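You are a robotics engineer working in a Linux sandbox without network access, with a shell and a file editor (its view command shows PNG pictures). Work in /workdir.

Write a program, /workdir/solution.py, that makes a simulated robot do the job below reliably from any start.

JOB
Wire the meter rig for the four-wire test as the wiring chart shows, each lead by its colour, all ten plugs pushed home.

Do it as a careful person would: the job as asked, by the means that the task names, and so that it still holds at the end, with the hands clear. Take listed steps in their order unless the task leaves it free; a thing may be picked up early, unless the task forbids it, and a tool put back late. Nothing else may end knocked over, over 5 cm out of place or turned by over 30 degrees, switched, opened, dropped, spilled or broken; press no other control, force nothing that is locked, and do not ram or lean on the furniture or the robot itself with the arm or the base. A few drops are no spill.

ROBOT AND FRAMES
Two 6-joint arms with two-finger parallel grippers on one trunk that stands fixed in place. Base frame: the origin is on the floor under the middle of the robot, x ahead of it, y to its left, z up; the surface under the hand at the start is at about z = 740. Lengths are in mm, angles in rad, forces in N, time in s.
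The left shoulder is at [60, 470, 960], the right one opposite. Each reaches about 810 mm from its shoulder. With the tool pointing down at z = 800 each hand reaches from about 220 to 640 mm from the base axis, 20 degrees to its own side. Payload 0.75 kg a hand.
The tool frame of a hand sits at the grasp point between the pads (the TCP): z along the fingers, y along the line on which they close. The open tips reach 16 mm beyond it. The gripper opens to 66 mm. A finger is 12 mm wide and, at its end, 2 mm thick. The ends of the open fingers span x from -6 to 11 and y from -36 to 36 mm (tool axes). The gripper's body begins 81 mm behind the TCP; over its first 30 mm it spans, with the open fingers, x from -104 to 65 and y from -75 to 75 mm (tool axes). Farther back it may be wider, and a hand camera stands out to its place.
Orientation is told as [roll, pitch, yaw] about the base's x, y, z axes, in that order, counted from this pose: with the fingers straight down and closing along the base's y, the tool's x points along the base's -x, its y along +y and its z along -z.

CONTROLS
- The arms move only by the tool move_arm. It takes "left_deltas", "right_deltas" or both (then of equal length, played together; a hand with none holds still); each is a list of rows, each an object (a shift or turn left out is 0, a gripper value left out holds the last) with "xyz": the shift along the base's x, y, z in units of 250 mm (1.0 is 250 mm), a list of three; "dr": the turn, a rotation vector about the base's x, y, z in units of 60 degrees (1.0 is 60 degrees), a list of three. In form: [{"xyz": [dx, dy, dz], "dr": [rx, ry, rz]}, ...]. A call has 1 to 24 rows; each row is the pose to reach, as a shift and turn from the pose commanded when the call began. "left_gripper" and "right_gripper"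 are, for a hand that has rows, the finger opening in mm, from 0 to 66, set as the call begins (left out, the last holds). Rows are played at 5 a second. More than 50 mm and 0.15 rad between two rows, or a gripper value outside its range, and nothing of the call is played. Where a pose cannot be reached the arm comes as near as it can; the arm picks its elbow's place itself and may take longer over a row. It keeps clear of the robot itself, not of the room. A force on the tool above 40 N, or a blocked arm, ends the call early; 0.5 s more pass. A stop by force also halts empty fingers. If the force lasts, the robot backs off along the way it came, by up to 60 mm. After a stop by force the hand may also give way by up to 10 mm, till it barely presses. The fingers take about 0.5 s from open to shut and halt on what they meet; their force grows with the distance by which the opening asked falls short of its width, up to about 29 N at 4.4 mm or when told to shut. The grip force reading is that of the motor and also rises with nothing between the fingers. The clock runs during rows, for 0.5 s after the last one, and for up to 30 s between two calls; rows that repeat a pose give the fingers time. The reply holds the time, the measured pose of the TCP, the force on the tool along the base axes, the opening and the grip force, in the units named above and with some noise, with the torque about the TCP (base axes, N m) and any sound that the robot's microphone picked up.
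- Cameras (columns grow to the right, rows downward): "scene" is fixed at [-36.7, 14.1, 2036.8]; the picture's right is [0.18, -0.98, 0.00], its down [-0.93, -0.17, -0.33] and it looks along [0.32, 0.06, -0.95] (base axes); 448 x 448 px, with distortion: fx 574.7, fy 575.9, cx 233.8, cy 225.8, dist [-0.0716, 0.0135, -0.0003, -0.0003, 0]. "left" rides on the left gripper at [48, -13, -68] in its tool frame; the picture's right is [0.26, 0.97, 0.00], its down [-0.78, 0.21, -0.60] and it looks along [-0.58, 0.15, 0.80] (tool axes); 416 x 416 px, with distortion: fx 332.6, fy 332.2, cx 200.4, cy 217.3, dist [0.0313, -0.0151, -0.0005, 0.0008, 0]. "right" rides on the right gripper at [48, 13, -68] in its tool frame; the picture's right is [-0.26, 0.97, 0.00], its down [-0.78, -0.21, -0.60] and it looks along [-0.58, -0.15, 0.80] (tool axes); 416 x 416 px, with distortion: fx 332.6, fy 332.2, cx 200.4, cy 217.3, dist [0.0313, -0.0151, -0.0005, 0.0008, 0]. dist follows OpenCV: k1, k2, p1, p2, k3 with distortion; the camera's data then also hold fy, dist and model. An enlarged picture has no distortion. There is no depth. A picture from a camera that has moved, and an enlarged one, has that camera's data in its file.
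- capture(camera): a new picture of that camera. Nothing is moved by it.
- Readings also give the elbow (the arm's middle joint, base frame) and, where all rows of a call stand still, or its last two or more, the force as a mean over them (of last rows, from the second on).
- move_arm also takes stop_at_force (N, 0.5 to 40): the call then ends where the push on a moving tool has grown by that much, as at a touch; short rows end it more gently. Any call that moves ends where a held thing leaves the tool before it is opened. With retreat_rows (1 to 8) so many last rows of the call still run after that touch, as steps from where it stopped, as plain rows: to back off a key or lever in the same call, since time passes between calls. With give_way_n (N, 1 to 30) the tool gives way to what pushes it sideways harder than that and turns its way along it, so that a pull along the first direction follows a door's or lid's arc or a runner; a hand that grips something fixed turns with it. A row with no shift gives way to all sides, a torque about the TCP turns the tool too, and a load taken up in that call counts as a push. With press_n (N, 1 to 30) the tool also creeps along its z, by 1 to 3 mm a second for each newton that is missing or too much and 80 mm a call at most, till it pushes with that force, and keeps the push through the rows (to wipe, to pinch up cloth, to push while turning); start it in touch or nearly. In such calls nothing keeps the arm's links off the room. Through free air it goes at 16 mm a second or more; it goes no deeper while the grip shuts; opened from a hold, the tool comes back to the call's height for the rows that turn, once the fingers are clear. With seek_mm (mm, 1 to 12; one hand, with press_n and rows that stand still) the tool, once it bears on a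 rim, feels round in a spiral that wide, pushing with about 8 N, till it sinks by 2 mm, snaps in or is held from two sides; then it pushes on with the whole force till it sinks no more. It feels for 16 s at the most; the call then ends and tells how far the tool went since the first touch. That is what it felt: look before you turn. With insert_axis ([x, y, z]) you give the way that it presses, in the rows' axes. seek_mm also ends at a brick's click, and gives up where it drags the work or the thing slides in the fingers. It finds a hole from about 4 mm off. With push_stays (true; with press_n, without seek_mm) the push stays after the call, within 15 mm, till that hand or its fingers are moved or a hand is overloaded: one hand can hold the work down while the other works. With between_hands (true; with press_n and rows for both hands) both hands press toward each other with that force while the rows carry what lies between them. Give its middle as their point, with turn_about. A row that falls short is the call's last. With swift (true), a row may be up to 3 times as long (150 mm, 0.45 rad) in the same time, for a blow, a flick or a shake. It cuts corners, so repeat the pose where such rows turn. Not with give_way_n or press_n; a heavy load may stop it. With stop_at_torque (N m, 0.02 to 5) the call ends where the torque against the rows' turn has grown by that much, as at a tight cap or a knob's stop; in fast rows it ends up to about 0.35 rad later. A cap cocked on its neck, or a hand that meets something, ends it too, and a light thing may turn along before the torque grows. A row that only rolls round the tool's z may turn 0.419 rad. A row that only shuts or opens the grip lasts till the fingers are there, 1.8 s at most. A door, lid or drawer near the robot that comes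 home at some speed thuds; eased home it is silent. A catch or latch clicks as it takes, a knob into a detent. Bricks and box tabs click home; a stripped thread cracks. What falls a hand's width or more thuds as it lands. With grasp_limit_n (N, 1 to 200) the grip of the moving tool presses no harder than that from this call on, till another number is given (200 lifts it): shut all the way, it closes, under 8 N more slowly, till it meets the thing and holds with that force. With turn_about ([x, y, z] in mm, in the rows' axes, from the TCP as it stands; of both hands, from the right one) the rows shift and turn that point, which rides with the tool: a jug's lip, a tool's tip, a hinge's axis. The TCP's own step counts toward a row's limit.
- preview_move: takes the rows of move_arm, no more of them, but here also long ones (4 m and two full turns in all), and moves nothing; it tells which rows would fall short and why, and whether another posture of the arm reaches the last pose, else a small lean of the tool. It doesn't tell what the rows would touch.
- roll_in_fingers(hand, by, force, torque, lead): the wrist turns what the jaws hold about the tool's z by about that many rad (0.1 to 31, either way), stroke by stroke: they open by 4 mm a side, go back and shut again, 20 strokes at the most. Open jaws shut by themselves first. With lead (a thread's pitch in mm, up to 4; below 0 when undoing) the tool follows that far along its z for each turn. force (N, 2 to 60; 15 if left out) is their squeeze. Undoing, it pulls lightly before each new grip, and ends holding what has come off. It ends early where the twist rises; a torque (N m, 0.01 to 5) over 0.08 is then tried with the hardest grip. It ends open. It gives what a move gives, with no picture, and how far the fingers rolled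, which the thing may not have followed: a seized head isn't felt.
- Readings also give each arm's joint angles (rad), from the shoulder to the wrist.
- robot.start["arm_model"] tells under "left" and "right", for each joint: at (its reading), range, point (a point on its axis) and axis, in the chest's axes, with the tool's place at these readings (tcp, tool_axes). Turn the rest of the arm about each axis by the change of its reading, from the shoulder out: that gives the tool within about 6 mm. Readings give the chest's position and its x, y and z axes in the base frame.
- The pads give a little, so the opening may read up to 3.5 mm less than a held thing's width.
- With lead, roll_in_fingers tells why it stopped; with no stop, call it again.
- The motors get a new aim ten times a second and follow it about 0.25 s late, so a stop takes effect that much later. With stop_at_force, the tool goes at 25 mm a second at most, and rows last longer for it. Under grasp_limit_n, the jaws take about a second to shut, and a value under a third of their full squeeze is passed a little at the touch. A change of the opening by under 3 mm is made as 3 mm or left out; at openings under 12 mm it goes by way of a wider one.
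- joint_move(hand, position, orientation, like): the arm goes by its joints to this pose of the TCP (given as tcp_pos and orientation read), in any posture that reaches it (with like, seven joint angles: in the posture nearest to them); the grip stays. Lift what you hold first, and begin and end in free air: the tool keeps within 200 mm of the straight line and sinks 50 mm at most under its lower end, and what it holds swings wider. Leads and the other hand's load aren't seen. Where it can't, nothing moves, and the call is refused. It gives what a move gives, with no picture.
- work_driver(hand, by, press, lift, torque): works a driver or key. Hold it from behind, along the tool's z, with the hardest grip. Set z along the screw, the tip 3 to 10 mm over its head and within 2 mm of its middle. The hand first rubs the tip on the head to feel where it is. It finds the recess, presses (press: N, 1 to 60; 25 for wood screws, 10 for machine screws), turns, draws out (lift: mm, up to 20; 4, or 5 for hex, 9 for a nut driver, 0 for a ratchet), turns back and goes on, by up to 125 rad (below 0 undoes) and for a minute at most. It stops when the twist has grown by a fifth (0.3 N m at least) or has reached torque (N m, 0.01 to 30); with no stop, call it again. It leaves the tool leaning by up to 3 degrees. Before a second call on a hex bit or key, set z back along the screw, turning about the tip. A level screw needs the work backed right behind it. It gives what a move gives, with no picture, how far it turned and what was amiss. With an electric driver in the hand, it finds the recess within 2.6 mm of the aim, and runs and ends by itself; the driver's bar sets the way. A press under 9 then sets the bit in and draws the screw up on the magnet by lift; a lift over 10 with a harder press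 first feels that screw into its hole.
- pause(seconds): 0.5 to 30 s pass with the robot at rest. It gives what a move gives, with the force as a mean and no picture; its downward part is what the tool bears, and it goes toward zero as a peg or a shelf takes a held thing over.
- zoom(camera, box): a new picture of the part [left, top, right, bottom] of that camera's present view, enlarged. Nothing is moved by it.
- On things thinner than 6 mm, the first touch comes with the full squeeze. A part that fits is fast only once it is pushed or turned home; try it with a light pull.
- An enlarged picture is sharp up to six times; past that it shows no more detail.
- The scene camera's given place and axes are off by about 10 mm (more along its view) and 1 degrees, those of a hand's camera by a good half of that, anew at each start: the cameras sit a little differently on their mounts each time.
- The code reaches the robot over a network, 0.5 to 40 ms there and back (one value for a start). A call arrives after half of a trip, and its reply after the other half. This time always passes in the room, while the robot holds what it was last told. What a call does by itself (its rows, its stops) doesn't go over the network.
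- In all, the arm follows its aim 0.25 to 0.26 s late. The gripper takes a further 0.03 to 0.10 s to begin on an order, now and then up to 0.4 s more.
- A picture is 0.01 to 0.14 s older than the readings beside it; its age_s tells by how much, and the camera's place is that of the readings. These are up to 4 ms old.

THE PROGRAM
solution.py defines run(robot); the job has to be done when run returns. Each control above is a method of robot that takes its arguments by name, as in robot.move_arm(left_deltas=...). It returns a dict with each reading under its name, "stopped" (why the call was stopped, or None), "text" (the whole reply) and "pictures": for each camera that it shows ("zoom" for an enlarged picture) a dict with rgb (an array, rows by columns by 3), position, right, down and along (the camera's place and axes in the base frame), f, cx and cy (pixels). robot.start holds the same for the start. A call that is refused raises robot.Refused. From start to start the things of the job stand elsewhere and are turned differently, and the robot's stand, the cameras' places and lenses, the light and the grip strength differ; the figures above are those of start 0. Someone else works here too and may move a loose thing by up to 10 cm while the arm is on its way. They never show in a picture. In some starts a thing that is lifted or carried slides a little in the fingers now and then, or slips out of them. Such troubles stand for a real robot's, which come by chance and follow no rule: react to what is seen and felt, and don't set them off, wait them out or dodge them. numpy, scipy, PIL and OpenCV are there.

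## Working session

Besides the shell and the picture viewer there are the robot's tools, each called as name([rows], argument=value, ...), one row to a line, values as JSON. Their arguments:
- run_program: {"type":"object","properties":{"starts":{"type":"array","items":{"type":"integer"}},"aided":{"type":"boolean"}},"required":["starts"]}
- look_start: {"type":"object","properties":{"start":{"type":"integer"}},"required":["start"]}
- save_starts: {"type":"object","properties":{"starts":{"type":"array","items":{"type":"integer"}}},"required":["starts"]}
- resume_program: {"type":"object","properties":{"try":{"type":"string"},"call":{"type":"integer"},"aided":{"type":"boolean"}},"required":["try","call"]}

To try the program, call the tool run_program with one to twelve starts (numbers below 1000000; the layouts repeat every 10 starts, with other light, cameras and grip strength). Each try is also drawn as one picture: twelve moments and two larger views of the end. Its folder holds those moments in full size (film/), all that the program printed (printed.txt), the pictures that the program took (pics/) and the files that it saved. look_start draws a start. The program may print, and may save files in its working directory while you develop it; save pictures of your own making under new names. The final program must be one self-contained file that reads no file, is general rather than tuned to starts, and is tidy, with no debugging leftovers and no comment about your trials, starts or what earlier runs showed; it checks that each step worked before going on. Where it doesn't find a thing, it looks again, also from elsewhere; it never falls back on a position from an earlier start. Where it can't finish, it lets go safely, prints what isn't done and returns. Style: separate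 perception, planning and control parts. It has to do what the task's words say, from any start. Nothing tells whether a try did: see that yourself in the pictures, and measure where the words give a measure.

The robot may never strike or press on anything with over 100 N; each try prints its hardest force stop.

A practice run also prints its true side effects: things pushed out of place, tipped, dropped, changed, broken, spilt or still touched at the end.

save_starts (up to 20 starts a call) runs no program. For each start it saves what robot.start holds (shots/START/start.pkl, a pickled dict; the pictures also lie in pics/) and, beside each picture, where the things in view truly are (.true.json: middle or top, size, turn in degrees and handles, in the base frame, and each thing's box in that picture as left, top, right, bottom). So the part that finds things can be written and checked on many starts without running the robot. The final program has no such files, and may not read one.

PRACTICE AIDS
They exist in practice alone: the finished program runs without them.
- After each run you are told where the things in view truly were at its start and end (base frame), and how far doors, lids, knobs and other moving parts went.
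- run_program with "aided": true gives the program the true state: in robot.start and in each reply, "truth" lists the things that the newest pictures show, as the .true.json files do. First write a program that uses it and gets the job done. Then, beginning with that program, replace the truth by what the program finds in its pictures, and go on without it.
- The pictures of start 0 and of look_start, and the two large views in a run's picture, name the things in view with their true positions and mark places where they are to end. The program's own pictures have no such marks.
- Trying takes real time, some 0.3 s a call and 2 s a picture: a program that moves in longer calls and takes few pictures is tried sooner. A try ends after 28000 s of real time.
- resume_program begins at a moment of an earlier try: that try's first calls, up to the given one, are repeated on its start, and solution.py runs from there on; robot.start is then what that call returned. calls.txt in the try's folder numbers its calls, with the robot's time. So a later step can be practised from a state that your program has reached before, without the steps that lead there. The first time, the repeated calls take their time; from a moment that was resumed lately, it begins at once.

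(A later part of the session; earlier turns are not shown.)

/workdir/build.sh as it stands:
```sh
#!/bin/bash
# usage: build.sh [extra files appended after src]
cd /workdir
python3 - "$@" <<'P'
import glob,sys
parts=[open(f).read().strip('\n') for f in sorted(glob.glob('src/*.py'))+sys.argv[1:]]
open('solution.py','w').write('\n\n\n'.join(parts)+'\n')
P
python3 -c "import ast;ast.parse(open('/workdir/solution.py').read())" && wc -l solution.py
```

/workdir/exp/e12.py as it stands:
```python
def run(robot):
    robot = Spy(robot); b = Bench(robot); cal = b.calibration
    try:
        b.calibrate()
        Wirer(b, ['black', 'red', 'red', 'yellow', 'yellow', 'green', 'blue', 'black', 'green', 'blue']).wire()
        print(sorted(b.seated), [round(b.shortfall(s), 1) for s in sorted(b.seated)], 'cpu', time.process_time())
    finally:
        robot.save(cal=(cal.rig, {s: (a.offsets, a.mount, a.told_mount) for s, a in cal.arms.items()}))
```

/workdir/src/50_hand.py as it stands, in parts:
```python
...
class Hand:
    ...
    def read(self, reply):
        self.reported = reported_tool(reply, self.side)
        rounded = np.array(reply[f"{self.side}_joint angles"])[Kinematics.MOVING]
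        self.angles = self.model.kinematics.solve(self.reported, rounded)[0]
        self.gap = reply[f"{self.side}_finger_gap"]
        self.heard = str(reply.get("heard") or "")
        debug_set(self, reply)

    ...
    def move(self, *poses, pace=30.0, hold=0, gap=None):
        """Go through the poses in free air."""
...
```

run_program(starts=[0], aided=true)

```text
start 0: the program crashed; ended at 33 s after 63 calls; force stops 0; side effects: none; picture: runs/014_start0/film.png
truly, at the start (base frame, mm): black patch lead middle [307.0, 218.0, 744.0]; black plug middle [428.0, 198.0, 746.0], turned -111.0 degrees; black plug middle [406.0, 139.0, 746.0], turned -116.0 degrees; red patch lead middle [290.0, -97.0, 743.0]; red plug middle [404.0, -46.0, 746.0], turned -79.0 degrees; red plug middle [415.0, -107.0, 746.0], turned -84.0 degrees; yellow patch lead middle [353.0, -165.0, 742.0]; yellow plug middle [478.0, -171.0, 746.0], turned -108.0 degrees; yellow plug middle [459.0, -232.0, 746.0], turned -108.0 degrees; green patch lead middle [310.0, 281.0, 742.0]; green plug middle [416.0, 347.0, 746.0], turned -72.0 degrees; green plug middle [435.0, 286.0, 746.0], turned -77.0 degrees; blue patch lead middle [309.0, 12.0, 742.0]; blue plug middle [409.0, 88.0, 746.0], turned -67.0 degrees; blue plug middle [433.0, 29.0, 746.0], turned -67.0 degrees
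truly, at the end (base frame, mm): black patch lead middle [307.0, 218.0, 744.0]; black plug middle [428.0, 198.0, 746.0], turned -111.0 degrees; black plug middle [406.0, 139.0, 746.0], turned -116.0 degrees; red patch lead middle [290.0, -97.0, 743.0]; red plug middle [404.0, -46.0, 746.0], turned -79.0 degrees; red plug middle [415.0, -107.0, 746.0], turned -84.0 degrees; yellow patch lead middle [353.0, -165.0, 742.0]; yellow plug middle [478.0, -171.0, 746.0], turned -108.0 degrees; yellow plug middle [459.0, -232.0, 746.0], turned -108.0 degrees; green patch lead middle [310.0, 281.0, 742.0]; green plug middle [416.0, 347.0, 746.0], turned -72.0 degrees; green plug middle [435.0, 286.0, 746.0], turned -77.0 degrees; blue patch lead middle [309.0, 12.0, 742.0]; blue plug middle [409.0, 88.0, 746.0], turned -67.0 degrees; blue plug middle [433.0, 29.0, 746.0], turned -67.0 degrees; black bearing post middle [461.0, -567.0, 773.0], turned -90.0 degrees
Traceback (most recent call last):
  File "solution.py", line 1544, in run
    b.calibrate()
    ~~~~~~~~~~~^^
  File "solution.py", line 1248, in calibrate
    self.park(hand)
    ~~~~~~~~~^^^^^^
  File "solution.py", line 1240, in park
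    hand.travel(side_pose(hand.side, *self.LOOKOUT), gap=WIDE_GAP)
    ~~~~~~~~~~~^^^^^^^^^^^^^^^^^^^^^^^^^^^^^^^^^^^^^^^^^^^^^^^^^^^
  File "solution.py", line 1168, in travel
    self.move(*[middle] * (abs(last - first) > 2.0), pose, pace=40.0, hold=1, gap=gap)
               ~~~~~~~~~^~~~~~~~~~~~~~~~~~~~~~~~~~~
TypeError: can't multiply sequence by non-int of type 'numpy.bool'
```

```bash
cd /workdir && grep -v -e '   push' -e ' view' runs/014_start0/dbg.txt | cut -c1-230
```

```text
[6] fingers left (247, 1.0)
[12] fingers right (289, 1.0)
[18] search left (1084, 0.9917657822506862)
[63] misses [2.65 2.18 1.41 3.97 3.77 2.08 2.2  4.1  4.19 1.96] offsets [-0.   -0.59  0.09  1.18  2.3   2.77] rig [505.55  49.61 778.21   0.1   -0.49  -0.21]
```

```bash
cd /workdir && python3 - <<'E'
p='src/50_hand.py'; s=open(p).read()
s=s.replace("        self.move(*[middle] * (abs(last - first) > 2.0), pose, pace=40.0, hold=1, gap=gap)","        route = (middle, pose) if abs(last - first) > 2.0 else (pose,)\n        self.move(*route, pace=40.0, hold=1, gap=gap)")
open(p,'w').write(s)
E
./build.sh exp/spy.py exp/e12.py; python3 -m pyflakes solution.py 2>&1 | head
```

```text
1549 solution.py
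python3.13: No module named pyflakes
```

run_program(starts=[0], aided=true)

```text
start 0: the program ran to its end; ended at 756 s after 806 calls; force stops 1, the hardest at 40 N; side effects: none; picture: runs/015_start0/film.png
truly, at the start (base frame, mm): black patch lead middle [307.0, 218.0, 744.0]; black plug middle [428.0, 198.0, 746.0], turned -111.0 degrees; black plug middle [406.0, 139.0, 746.0], turned -116.0 degrees; red patch lead middle [290.0, -97.0, 743.0]; red plug middle [404.0, -46.0, 746.0], turned -79.0 degrees; red plug middle [415.0, -107.0, 746.0], turned -84.0 degrees; yellow patch lead middle [353.0, -165.0, 742.0]; yellow plug middle [478.0, -171.0, 746.0], turned -108.0 degrees; yellow plug middle [459.0, -232.0, 746.0], turned -108.0 degrees; green patch lead middle [310.0, 281.0, 742.0]; green plug middle [416.0, 347.0, 746.0], turned -72.0 degrees; green plug middle [435.0, 286.0, 746.0], turned -77.0 degrees; blue patch lead middle [309.0, 12.0, 742.0]; blue plug middle [409.0, 88.0, 746.0], turned -67.0 degrees; blue plug middle [433.0, 29.0, 746.0], turned -67.0 degrees
truly, at the end (base frame, mm): black patch lead middle [420.0, 101.0, 761.0]; black plug middle [502.0, 265.0, 774.0], turned -89.0 degrees; black plug middle [495.0, -58.0, 774.0], turned -92.0 degrees; red patch lead middle [390.0, 183.0, 757.0]; red plug middle [502.0, 163.0, 774.0], turned -90.0 degrees; red plug middle [502.0, 225.0, 774.0], turned -90.0 degrees; yellow patch lead middle [399.0, 56.0, 769.0]; yellow plug middle [502.0, 61.0, 774.0], turned -90.0 degrees; yellow plug middle [502.0, 123.0, 774.0], turned -90.0 degrees; green patch lead middle [402.0, -54.0, 763.0]; green plug middle [502.0, -121.0, 774.0], turned -90.0 degrees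; green plug middle [502.0, 21.0, 774.0], turned -90.0 degrees; blue patch lead middle [429.0, -45.0, 762.0]; blue plug middle [502.0, -161.0, 774.0], turned 8.0 degrees; blue plug middle [502.0, -19.0, 774.0], turned -90.0 degrees
[0, 1, 2, 3, 4, 5, 6, 7, 8, 9] [np.float64(-0.8), np.float64(-0.1), np.float64(-0.3), np.float64(-0.5), np.float64(-0.0), np.float64(-0.2), np.float64(0.3), np.float64(-0.0), np.float64(-0.3), np.float64(-0.3)] cpu 76.862466409
```

```bash
cd /workdir && grep -v -e '   push' -e ' view' runs/015_start0/dbg.txt | cut -c1-230
```

```text
[6] fingers left (247, 1.0)
[12] fingers right (288, 0.9965397923875432)
[18] search left (1086, 0.9899726526891522)
[63] misses [2.89 2.12 1.83 3.44 3.57 2.77 2.22 3.43 3.89 2.57] offsets [-0.   -0.54  0.04  1.19  2.3   2.74] rig [505.65  49.49 778.1    0.1   -0.52  -0.21]
[70] search right (948, 0.9957983193277311)
[115] misses [3.83 1.64 2.52 3.86 4.35 3.01 2.69 4.1  3.68 2.76 1.99 2.03 3.59 3.63 3.09 1.77 1.52 1.99 2.   2.46] offsets [ 0.18 -0.03 -0.21  0.8   0.13 -4.51] rig [511.    56.39 777.09   0.15  -0.3    0.6 ]
[124] loose red(408,-105,6;0.97) yel(454,-229,-16;0.96) bla(398,144,-24;0.96) blu(401,91,24;0.96) blu(425,31,24;0.96) gre(406,350,20;0.96) red(398,-41,10;0.95) yel(471,-166,-16;0.94) gre(426,289,14;0.94) bla(419,205,-22;0.70)
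[124] STEP blue [425.  31.] (6, 'right', 'right') call 124
[126]   lying 262 0.94 0.95 [ 1.16  0.   -0.55 -1.83 -1.51 -0.67]
[126]   grasp [22.  0.] (np.float64(-19.0), False) [442.37  38.25 748.06   0.     0.    23.36]
[131]   down [-0.52 -0.38 -0.42] [ -9.7 -16.2   4.9]
[132]   gap 10.8
[134]   held 139 0.99 [ 0.05 -0.24  1.01  1.19 -0.47  0.07]
[136]   held 133 0.87 [ 0.15 -0.3   0.73  0.86 -3.86  0.02]
[140]   tip [-3.47  0.73  0.01]
[174]   seated blue 169 0.73 0.93 [ -0.34  -0.32   0.24 -31.06  -0.3   -0.56]
[183] loose blu(400,93,24;0.97) red(408,-105,6;0.96) yel(453,-228,-16;0.96) gre(406,350,20;0.95) yel(471,-167,-16;0.95) bla(397,144,-24;0.95) red(397,-44,10;0.94) gre(426,289,14;0.91) bla(420,204,-22;0.72)
[183] STEP black [420. 204.] (0, 'left', 'left') call 183
[185]   lying 244 0.92 0.78 [ 1.08  0.68 -0.93  2.79 -1.06 -0.02]
[185]   grasp [15.  0.] (np.float64(-19.0), False) [435.56 196.61 748.05   0.     0.   -20.04]
[190]   down [ 0.34 -1.1   0.53] [-5.6  5.4  4.8]
[191]   gap 10.8
[193]   held 119 0.9 [ 0.5  -0.08  1.15  0.22 -0.32 -0.76]
[195]   held 128 0.96 [ 0.3   0.09 -0.34  1.58 -0.73 -0.8 ]
[199]   tip [-2.27 -0.29  0.44]
[226]   seated black 196 0.84 0.52 [ 0.78 -0.71 -0.99 -2.08 -2.51 -0.11]
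[235] loose red(408,-105,6;0.97) blu(401,94,24;0.97) yel(453,-228,-16;0.97) yel(471,-167,-16;0.96) bla(399,144,-30;0.95) red(397,-43,10;0.94) gre(406,350,20;0.94) gre(426,290,14;0.90)
[235] STEP black [399. 144.] (None, 'left', 'right') call 235
[237]   lying 265 0.95 0.86 [-0.71 -0.38 -0.64  2.33 -1.68  0.09]
[237]   grasp [15.  0.] (np.float64(-19.0), False) [414.81 134.66 748.16   0.     0.   -29.95]
[244]   down [-0.32  0.32 -0.12] [ 7.  -6.7 -4.4]
[245]   gap 10.8
[247]   held 138 0.97 [-0.75 -0.03  1.68 -0.29 -0.74 -0.68]
[247]   lay [381.    12.   748.28   0.     0.     0.  ]
[262] loose blu(401,95,24;0.97) red(408,-104,6;0.97) yel(453,-229,-16;0.96) gre(405,350,20;0.95) yel(472,-167,-16;0.95) red(397,-44,14;0.94) gre(426,289,14;0.92) bla(365,20,-56;0.90)
[262] STEP black [365.  20.] (7, 'right', 'right') call 262
[265]   lying 256 0.92 0.92 [ 0.01 -0.15 -0.19  2.17 -0.72 -0.91]
[265]   grasp [15. 12.] (np.float64(-19.0), False) [374.98   4.48 748.03   0.     0.   -56.93]
[271]   down [-0.58  0.3   0.78] [ -8.4 -19.7   4.5]
[272]   gap 11.2
[274]   held 131 0.82 [-3.2  -0.34  1.87 -2.17  0.11 -0.14]
[276]   held 112 0.67 [ 1.41 -0.71 -0.88 -2.66 -2.83 -0.13]
[280]   tip [-1.77  0.52 -0.12]
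[306]    STOP stopped in row 1 (right hand): the force on the tool passed its limit at 40 N (the readings are from after the stop); the commanded pose is now the measured one  [-5.31 -0.4  -0.7 ] [7.6 5.4 1.8]
[310]   seated black 93 0.4 0.51 [-12.07  -0.08  -0.02  -7.58  -0.36  -1.8 ]
[319] loose red(397,-43,10;0.96) yel(454,-228,-16;0.96) red(408,-104,6;0.96) yel(472,-166,-16;0.95) gre(406,351,20;0.94) blu(405,96,26;0.93) gre(426,290,14;0.92)
[319] STEP red [397. -43.] (2, 'left', 'left') call 319
[321]   lying 227 1.0 0.85 [ 1.08  0.05 -0.31 -0.03 -0.82 -1.94]
[321]   grasp [ 15. -12.] (np.float64(-19.0), False) [414.82 -40.59 747.96   0.     0.    12.06]
[326]   down [ 0.44 -0.15  0.35] [-8.9 15.9  3.6]
[327]   gap 10.8
[329]   held 129 0.9 [ 0.2   0.32  1.18 -1.78 -0.63  0.51]
[331]   held 118 0.84 [ 0.1   0.25  0.05 -2.52 -0.61  0.25]
[335]   tip [-1.57  0.09 -0.34]
[360]   seated red 202 0.87 0.7 [ 0.28 -0.67 -0.56  2.99 -0.13  0.43]
[369] loose yel(472,-167,-16;0.96) red(372,-92,-44;0.96) gre(407,350,20;0.96) yel(454,-228,-16;0.96) blu(455,127,24;0.95) gre(426,290,14;0.94)
[369] STEP red [372. -92.] (1, 'left', 'left') call 369
[371]   lying 179 0.96 0.82 [-1.26 -0.28  0.41  0.72  0.87  0.43]
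[371]   grasp [30.  0.] (np.float64(-19.0), False) [ 386.06 -104.98  748.4     0.      0.    -41.56]
[377]   down [-0.15  0.2  -0.32] [ 3.6 -6.5  1.1]
[378]   gap 10.8
[380]   held 110 0.96 [-0.15  0.17 -0.18  0.65 -0.81 -0.39]
[382]   held 112 1.0 [-0.36  0.16  0.05  1.05  0.45 -0.31]
[386]   tip [-2.31  0.75 -0.17]
[408]   seated red 184 0.81 0.68 [ 0.13 -0.19 -0.66 -1.71 -0.37  0.81]
[417] loose yel(471,-166,-16;0.96) yel(454,-228,-16;0.96) blu(459,129,22;0.95) gre(405,350,20;0.95) gre(426,289,14;0.92)
[417] STEP yellow [ 471. -166.] (None, 'right', 'left') call 417
[419]   lying 280 1.0 0.84 [-0.18 -0.07 -0.34 -0.7   0.07 -1.09]
[419]   grasp [15.  0.] (np.float64(-19.0), False) [ 488.29 -170.73  747.97    0.      0.    -17.09]
[425]   down [-0.21  0.69  0.8 ] [-9.4 -8.8  3.5]
[426]   gap 10.8
[428]   held 135 0.85 [-0.72 -0.59  0.87  0.51 -0.64 -0.98]
[428]   lay [393.    24.   748.38   0.     0.     0.  ]
[443] loose yel(447,-222,-36;0.98) blu(459,129,22;0.96) yel(378,25,26;0.94) gre(406,350,20;0.93) gre(426,289,14;0.92)
[443] STEP yellow [378.  25.] (4, 'left', 'left') call 443
[445]   lying 193 0.96 0.73 [ 2.16  0.3  -0.32  1.23  0.19 -2.27]
[445]   grasp [15.  0.] (np.float64(-19.0), False) [394.09  30.97 748.01   0.     0.    25.74]
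[450]   down [0.08 0.32 0.34] [-7.2 13.6  4.5]
[451]   gap 10.8
[453]   held 126 0.94 [ 0.41  0.23  0.62 -0.87 -0.05  0.19]
[455]   held 113 0.82 [ 0.    0.26 -0.06 -0.32 -0.07  0.3 ]
[459]   tip [-2.11  0.28 -0.31]
[488]   seated yellow 231 1.0 0.9 [ 0.02 -0.14 -0.4  -1.    0.09  0.4 ]
[497] loose yel(439,-212,-56;0.97) blu(459,129,22;0.96) gre(406,351,20;0.95) gre(425,289,14;0.92) yel(503,44,0;0.72)
[497] STEP blue [459. 129.] (None, 'left', 'right') call 497
[499]   lying 203 0.99 0.86 [ 0.02 -0.38 -0.25  1.14 -0.47 -0.28]
[499]   grasp [15.  0.] (np.float64(-19.0), False) [475.3  132.24 748.78   0.     0.    23.72]
[504]   down [-0.24 -0.51 -0.12] [-7.7  8.2  4.5]
[505]   gap 10.8
[507]   held 128 0.93 [-0.59  0.14  1.63 -1.77 -0.05  0.04]
[507]   lay [357.    48.   748.25   0.     0.    35.  ]
[523] loose yel(439,-211,-56;0.97) gre(405,350,20;0.96) gre(426,290,14;0.94) blu(355,35,24;0.93)
[523] STEP blue [355.  35.] (9, 'right', 'right') call 523
[525]   lying 123 0.44 0.86 [ 1.14  0.46 -0.06 -0.28 -0.84  1.73]
[525]   grasp [15.  0.] (np.float64(-19.0), False) [380.5   52.61 748.26   0.     0.    29.74]
[530]   down [-0.95  0.08  0.59] [ -7.9 -15.6   4. ]
[531]   gap 7.6
[533]   held 102 0.76 [-11.16  -0.94  18.76   0.98  -9.26  -1.48]
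[533]   lay [381.   -36.   748.15   0.     0.     0.  ]
[539] TROUBLE the blue plug did not go into its socket
[551] loose yel(439,-211,-60;0.96) blu(366,-37,8;0.95) gre(405,350,20;0.95) gre(426,289,14;0.94)
[551] STEP blue [366. -37.] (9, 'right', 'right') call 551
[553]   lying 156 0.55 0.92 [-0.92  0.19  0.11  0.56 -0.28  2.52]
[553]   grasp [15.  0.] (np.float64(-16.0), False) [383.77 -34.91 748.22   0.     0.     8.52]
[558]   down [-0.32 -0.04  0.28] [ -6.7 -11.7   4.3]
[559]   gap 11.2
[561]   held 151 0.89 [-0.42 -0.14  2.61 -1.5  -2.08  0.6 ]
[563]   held 132 0.77 [ 0.05 -0.23  0.47  0.5  -2.85  0.17]
[567]   tip [-1.67 -0.31 -0.61]
[591]   seated blue 229 0.99 0.92 [ 0.3   0.07 -0.76 -1.17 -0.71 -0.5 ]
[600] loose yel(439,-211,-60;0.97) gre(406,351,20;0.95) gre(425,290,14;0.92)
[600] STEP green [425. 290.] (5, 'left', 'left') call 600
[602]   lying 250 0.96 0.94 [ 0.49 -0.24 -0.39  1.92 -0.5  -0.23]
[602]   grasp [15.  0.] (np.float64(-19.0), False) [442.33 292.47 748.9    0.     0.    13.76]
[607]   down [-0.46 -0.28 -0.49] [-6.6  4.6  6. ]
[608]   gap 10.8
[612]   held 141 0.99 [ 0.47  0.24  1.24 -0.24 -0.9   0.12]
[614]   held 121 0.86 [ 0.18  0.19  0.02 -0.2  -0.88 -0.09]
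[618]   tip [-3.26 -0.66 -0.82]
[650]   seated green 233 1.0 0.91 [ 0.18 -0.26 -0.25 -1.37 -0.15 -0.32]
[659] loose yel(439,-211,-60;0.97) gre(375,309,60;0.93)
[659] STEP green [375. 309.] (None, 'left', 'right') call 659
[662]   lying 158 0.81 0.81 [-0.56 -0.37  0.17 -1.11  0.3  -1.78]
[662]   grasp [15.  0.] (np.float64(-19.0), False) [383.83 322.06 749.25   0.     0.    58.23]
[668]   down [-0.41 -0.23  0.36] [ 2.5 -0.8  5.3]
[669]   gap 10.8
[671]   held 140 1.0 [-0.1   0.3  -0.32  0.97 -0.6   0.15]
[671]   lay [357.    24.   748.19   0.     0.     0.  ]
[686] loose yel(439,-211,-60;0.97) gre(347,71,44;0.91)
[686] STEP green [347.  71.] (8, 'right', 'right') call 686
[688]   lying 223 0.81 0.96 [-1.23  0.4   0.36  1.27  0.48 -0.37]
[688]   grasp [22.  0.] (np.float64(-19.0), False) [360.71  80.71 748.66   0.     0.    43.63]
[693]   down [-0.47 -0.03 -0.39] [ -6.9 -13.2   5. ]
[694]   gap 10.8
[696]   held 136 0.89 [ 1.49 -0.34  0.73  0.28 -2.39 -0.17]
[698]   held 129 0.86 [ 0.03 -0.27  0.    1.21 -0.33  0.13]
[702]   tip [-2.69  1.02 -0.09]
[728]   seated green 212 0.92 0.86 [ 0.34 -0.06 -0.5  -2.79 -0.45 -0.4 ]
[737] loose yel(439,-211,-60;0.96)
[737] STEP yellow [ 439. -211.] (None, 'right', 'left') call 737
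[740]   lying 249 0.94 0.91 [-0.34 -0.21  0.55  2.95  1.07 -2.35]
[740]   grasp [15.  0.] (np.float64(-13.0), False) [ 449.32 -226.    748.54    0.      0.    -58.33]
[745]   down [-0.85 -0.1  -0.36] [-8.8 -8.   3.6]
[746]   gap 10.8
[748]   held 150 0.85 [-1.74 -0.01  0.18  1.93  0.63  0.59]
[748]   lay [357.    24.   748.19   0.     0.     0.  ]
[763] loose yel(350,-3,0;0.97)
[763] STEP yellow [350.  -3.] (3, 'left', 'left') call 763
[765]   lying 146 0.65 0.82 [ 0.79  0.39  0.35 -1.55  2.25 -1.8 ]
[765]   grasp [15.  0.] (np.float64(-19.0), False) [369.15  -5.22 748.49   0.     0.     0.17]
[770]   down [ 0.41 -0.64  0.81] [-7.3 14.1  3.5]
[771]   gap 10.8
[773]   held 127 0.94 [ 0.35  0.16  0.16  0.99 -0.35 -0.05]
[775]   held 114 0.83 [ 0.2   0.24 -0.1   1.09 -0.51 -0.06]
[779]   tip [-2.28  1.28 -0.76]
[805]   seated yellow 230 1.0 0.85 [ 0.45 -0.56  0.1  -0.8  -0.47  0.43]
```

View /workdir/runs/015_start0/film.png

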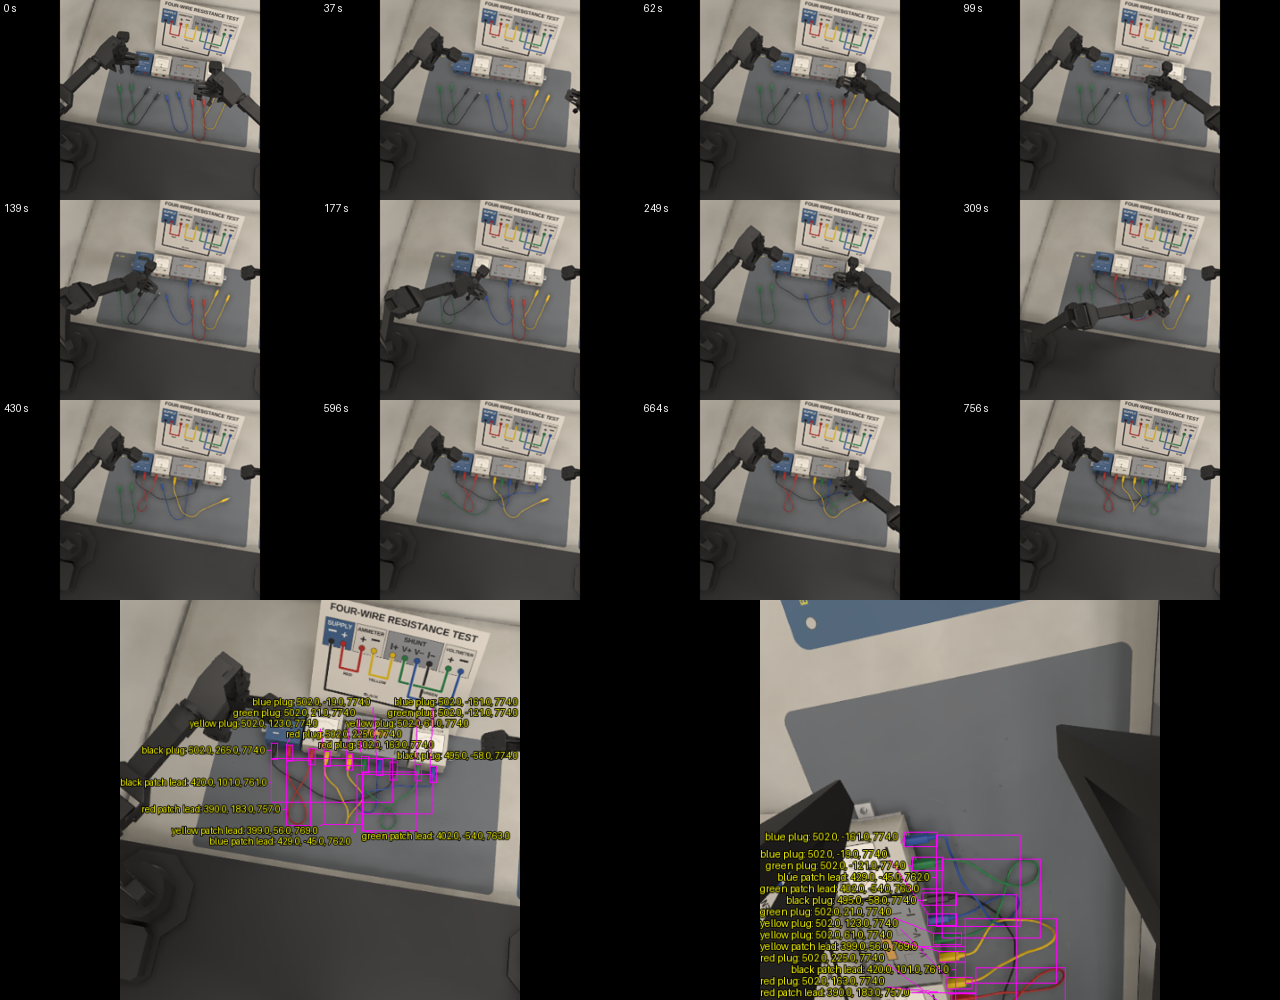

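```bash
cd /workdir; grep pushed runs/015_start0/dbg.txt; awk -F'[][]' '($2>=140 && $2<=172) || ($2>=280 && $2<=306)' runs/015_start0/dbg.txt | grep push | cut -c1-100
```

```text
[169]   pushed 0.8 N 14.4 [-27.9 -15.7   1.8] 32.1 snap bend 1.23
[221]   pushed 1.6 N 20.5 [-27.5   6.3   1.8] 28.3 snap bend 1.72
[355]   pushed 1.4 N 13.1 [-21.4  10.1   3.5] 23.9 snap bend 1.38
[403]   pushed 0.5 N 13.6 [-17.1   6.    5.2] 18.9 snap bend 1.85
[483]   pushed 0.4 N 13.0 [-19.8  11.    0.9] 22.7 snap bend 1.32
[586]   pushed 0.5 N 12.1 [-23.9 -10.6   5.1] 26.6 snap bend 1.29
[645]   pushed 0.4 N 12.9 [-21.9  10.6   2.8] 24.5 snap bend 1.22
[723]   pushed -0.2 N 12.8 [-21.7 -11.    2.9] 24.5 snap bend 1.29
[800]   pushed 0.6 N 12.6 [-20.9  10.6   3.2] 23.7 snap bend 1.28
[140]    push -20.0 lead 0.0 N 0.0 [0.71 0.25] [-11.3 -10.2   3.6] 
[141]    push -17.4 lead 0.0 N 0.0 [-0.02  0.43] [-10.7  -9.6   3.7] 
[142]    push -15.5 lead 0.0 N 0.0 [-0.23 -0.37] [-11.5 -11.1   2.5] 
[143]    push -13.7 lead 0.0 N 0.0 [ 0.07 -0.18] [-12.1 -10.7   3.8] 
[144]    push -12.5 lead 0.6 N 0.2 [ 0.46 -0.79] [-13.2 -11.    3.9] 
[145]    push -12.5 lead 2.5 N 1.0 [ 0.48 -0.78] [-14.6 -11.7   4.2] 
[146]    push -11.8 lead 3.9 N 1.5 [ 0.19 -0.59] [-14.1 -11.8   3.1] 
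[147]    push -11.7 lead 5.7 N 2.2 [ 0.08 -0.5 ] [-14.6 -11.6   2.8] 
[148]    push -11.3 lead 7.3 N 2.8 [ 0.2  -0.51] [-14.8 -12.2   4. ] 
[149]    push -10.8 lead 8.8 N 3.4 [ 0.2  -0.51] [-16.1 -12.8   4.1] 
[150]    push -10.4 lead 10.5 N 4.1 [ 0.01 -0.41] [-17.6 -13.5   3.4] 
[151]    push -10.3 lead 12.3 N 4.8 [-0.09 -0.32] [-16.9 -13.    3. ] 
[152]    push -10.1 lead 14.1 N 5.5 [-0.19 -0.33] [-19.5 -13.2   3.2] 
[153]    push -9.9 lead 15.9 N 6.2 [-0.08 -0.13] [-18.6 -14.2   3.9] 
[154]    push -9.8 lead 17.8 N 6.9 [-0.18 -0.03] [-19.7 -13.3   2.6] 
[155]    push -7.3 lead 17.3 N 6.7 [-0.56 -0.21] [-16.3  -9.    1. ] 
[156]    push -6.2 lead 18.2 N 7.1 [-0.48 -0.04] [-21.  -15.1   4.5] 
[157]    push -6.1 lead 20.1 N 7.8 [-0.48  0.06] [-22.3 -15.7   4.2] 
[158]    push -5.8 lead 21.9 N 8.5 [-0.37  0.16] [-23.3 -15.7   5.4] 
[159]    push -4.6 lead 22.6 N 8.8 [-0.28 -0.06] [-25.1 -16.8   6.5] 
[160]    push -4.3 lead 24.4 N 9.4 [-0.17 -0.16] [-26.2 -17.1   5. ] 
[161]    push -3.8 lead 25.8 N 10.0 [ 0.44 -0.36] [-27.1 -18.4   5.4] 
[162]    push -3.6 lead 27.7 N 10.7 [ 0.44 -0.47] [-27.1 -17.4   5.6] 
[163]    push -3.6 lead 29.6 N 11.5 [ 0.33 -0.38] [-27.3 -18.    4.3] 
[164]    push -3.5 lead 31.5 N 12.2 [ 0.25 -0.48] [-27.2 -17.3   3.9] 
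[165]    push -3.4 lead 33.4 N 13.0 [ 0.15 -0.48] [-28.3 -19.    3.6] 
[166]    push -3.3 lead 35.4 N 13.7 [ 0.06 -0.49] [-29.5 -18.6   5.1] 
[167]    push -3.2 lead 37.2 N 14.4 [ 0.08 -0.48] [-31.  -18.8   4.2] 
[168]    push -1.7 lead 37.7 N 14.6 [-0.14 -0.69] [-26.3 -13.9   3. ] 
[169]    push 0.8 lead 37.2 N 14.4 [-0.15 -0.59] [-27.9 -15.7   1.8] snap
[169]   pushed 0.8 N 14.4 [-27.9 -15.7   1.8] 32.1 snap bend 1.23
[280]    push -18.3 lead 0.0 N 0.0 [0.53 0.  ] [-10.7  -9.4   2.6] 
[281]    push -16.5 lead 0.2 N 0.1 [-0.38 -0.4 ] [-12.6  -9.5   2.9] 
[282]    push -14.7 lead 0.4 N 0.2 [-0.67  0.1 ] [-11.7  -8.7   2.4] 
[283]    push -13.0 lead 0.7 N 0.3 [ 0.12 -0.  ] [-12.7  -9.1   3. ] 
[284]    push -11.5 lead 1.2 N 0.5 [ 0.1  -0.72] [-12.   -9.6   2.8] 
[285]    push -10.9 lead 2.7 N 1.1 [ 0.18 -0.83] [-14.  -11.1   2.7] 
[286]    push -10.6 lead 4.4 N 1.9 [ 0.08 -0.83] [-12.2  -9.2   1.6] 
[287]    push -10.2 lead 5.9 N 2.6 [-0.31 -0.63] [-16.4 -11.2   3.3] 
[288]    push -10.1 lead 7.9 N 3.4 [-0.41 -0.53] [-16.  -11.6   2.6] 
[289]    push -9.8 lead 9.6 N 4.1 [-0.44 -0.46] [-16.6 -12.2   2.3] 
[290]    push -9.3 lead 11.0 N 4.8 [-0.32 -0.34] [-18.7 -12.1   3.5] 
[291]    push -9.0 lead 12.8 N 5.5 [-0.23 -0.35] [-20.  -13.    3.5] 
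[292]    push -8.8 lead 14.5 N 6.3 [-0.13 -0.36] [-21.1 -13.1   3.8] 
[293]    push -8.7 lead 16.4 N 7.1 [-0.14 -0.37] [-21.8 -14.7   4. ] 
[294]    push -8.3 lead 18.1 N 7.8 [-0.24 -0.27] [-24.6 -15.8   4.4] 
[295]    push -8.3 lead 20.0 N 8.7 [-0.25 -0.27] [-23.9 -15.8   3.4] 
[296]    push -6.8 lead 20.5 N 8.9 [-0.46 -0.47] [-21.2 -13.1   2. ] 
[297]    push -5.9 lead 21.6 N 9.4 [-0.15 -0.67] [-23.5 -14.4   1.8] 
[298]    push -5.8 lead 23.5 N 10.2 [-0.18 -0.59] [-24.8 -17.    2.2] 
[299]    push -5.9 lead 25.6 N 11.1 [-0.18 -0.59] [-26.  -16.4   3. ] 
[300]    push -5.8 lead 27.5 N 11.9 [-0.18 -0.59] [-26.1 -14.9   2.7] 
[301]    push -5.8 lead 29.5 N 12.8 [-0.21 -0.6 ] [-27.9 -16.6   2. ] 
[302]    push -5.7 lead 31.5 N 13.7 [-0.22 -0.61] [-29.6 -17.4   3.7] 
[303]    push -5.7 lead 33.4 N 14.5 [-0.4 -0.4] [-32.2 -19.    3.8] 
[304]    push -5.6 lead 35.4 N 15.3 [-0.41 -0.41] [-32.6 -20.3   3.9] 
[305]    push -5.7 lead 37.4 N 16.2 [-0.43 -0.41] [-33.9 -19.8   2.9] 
```

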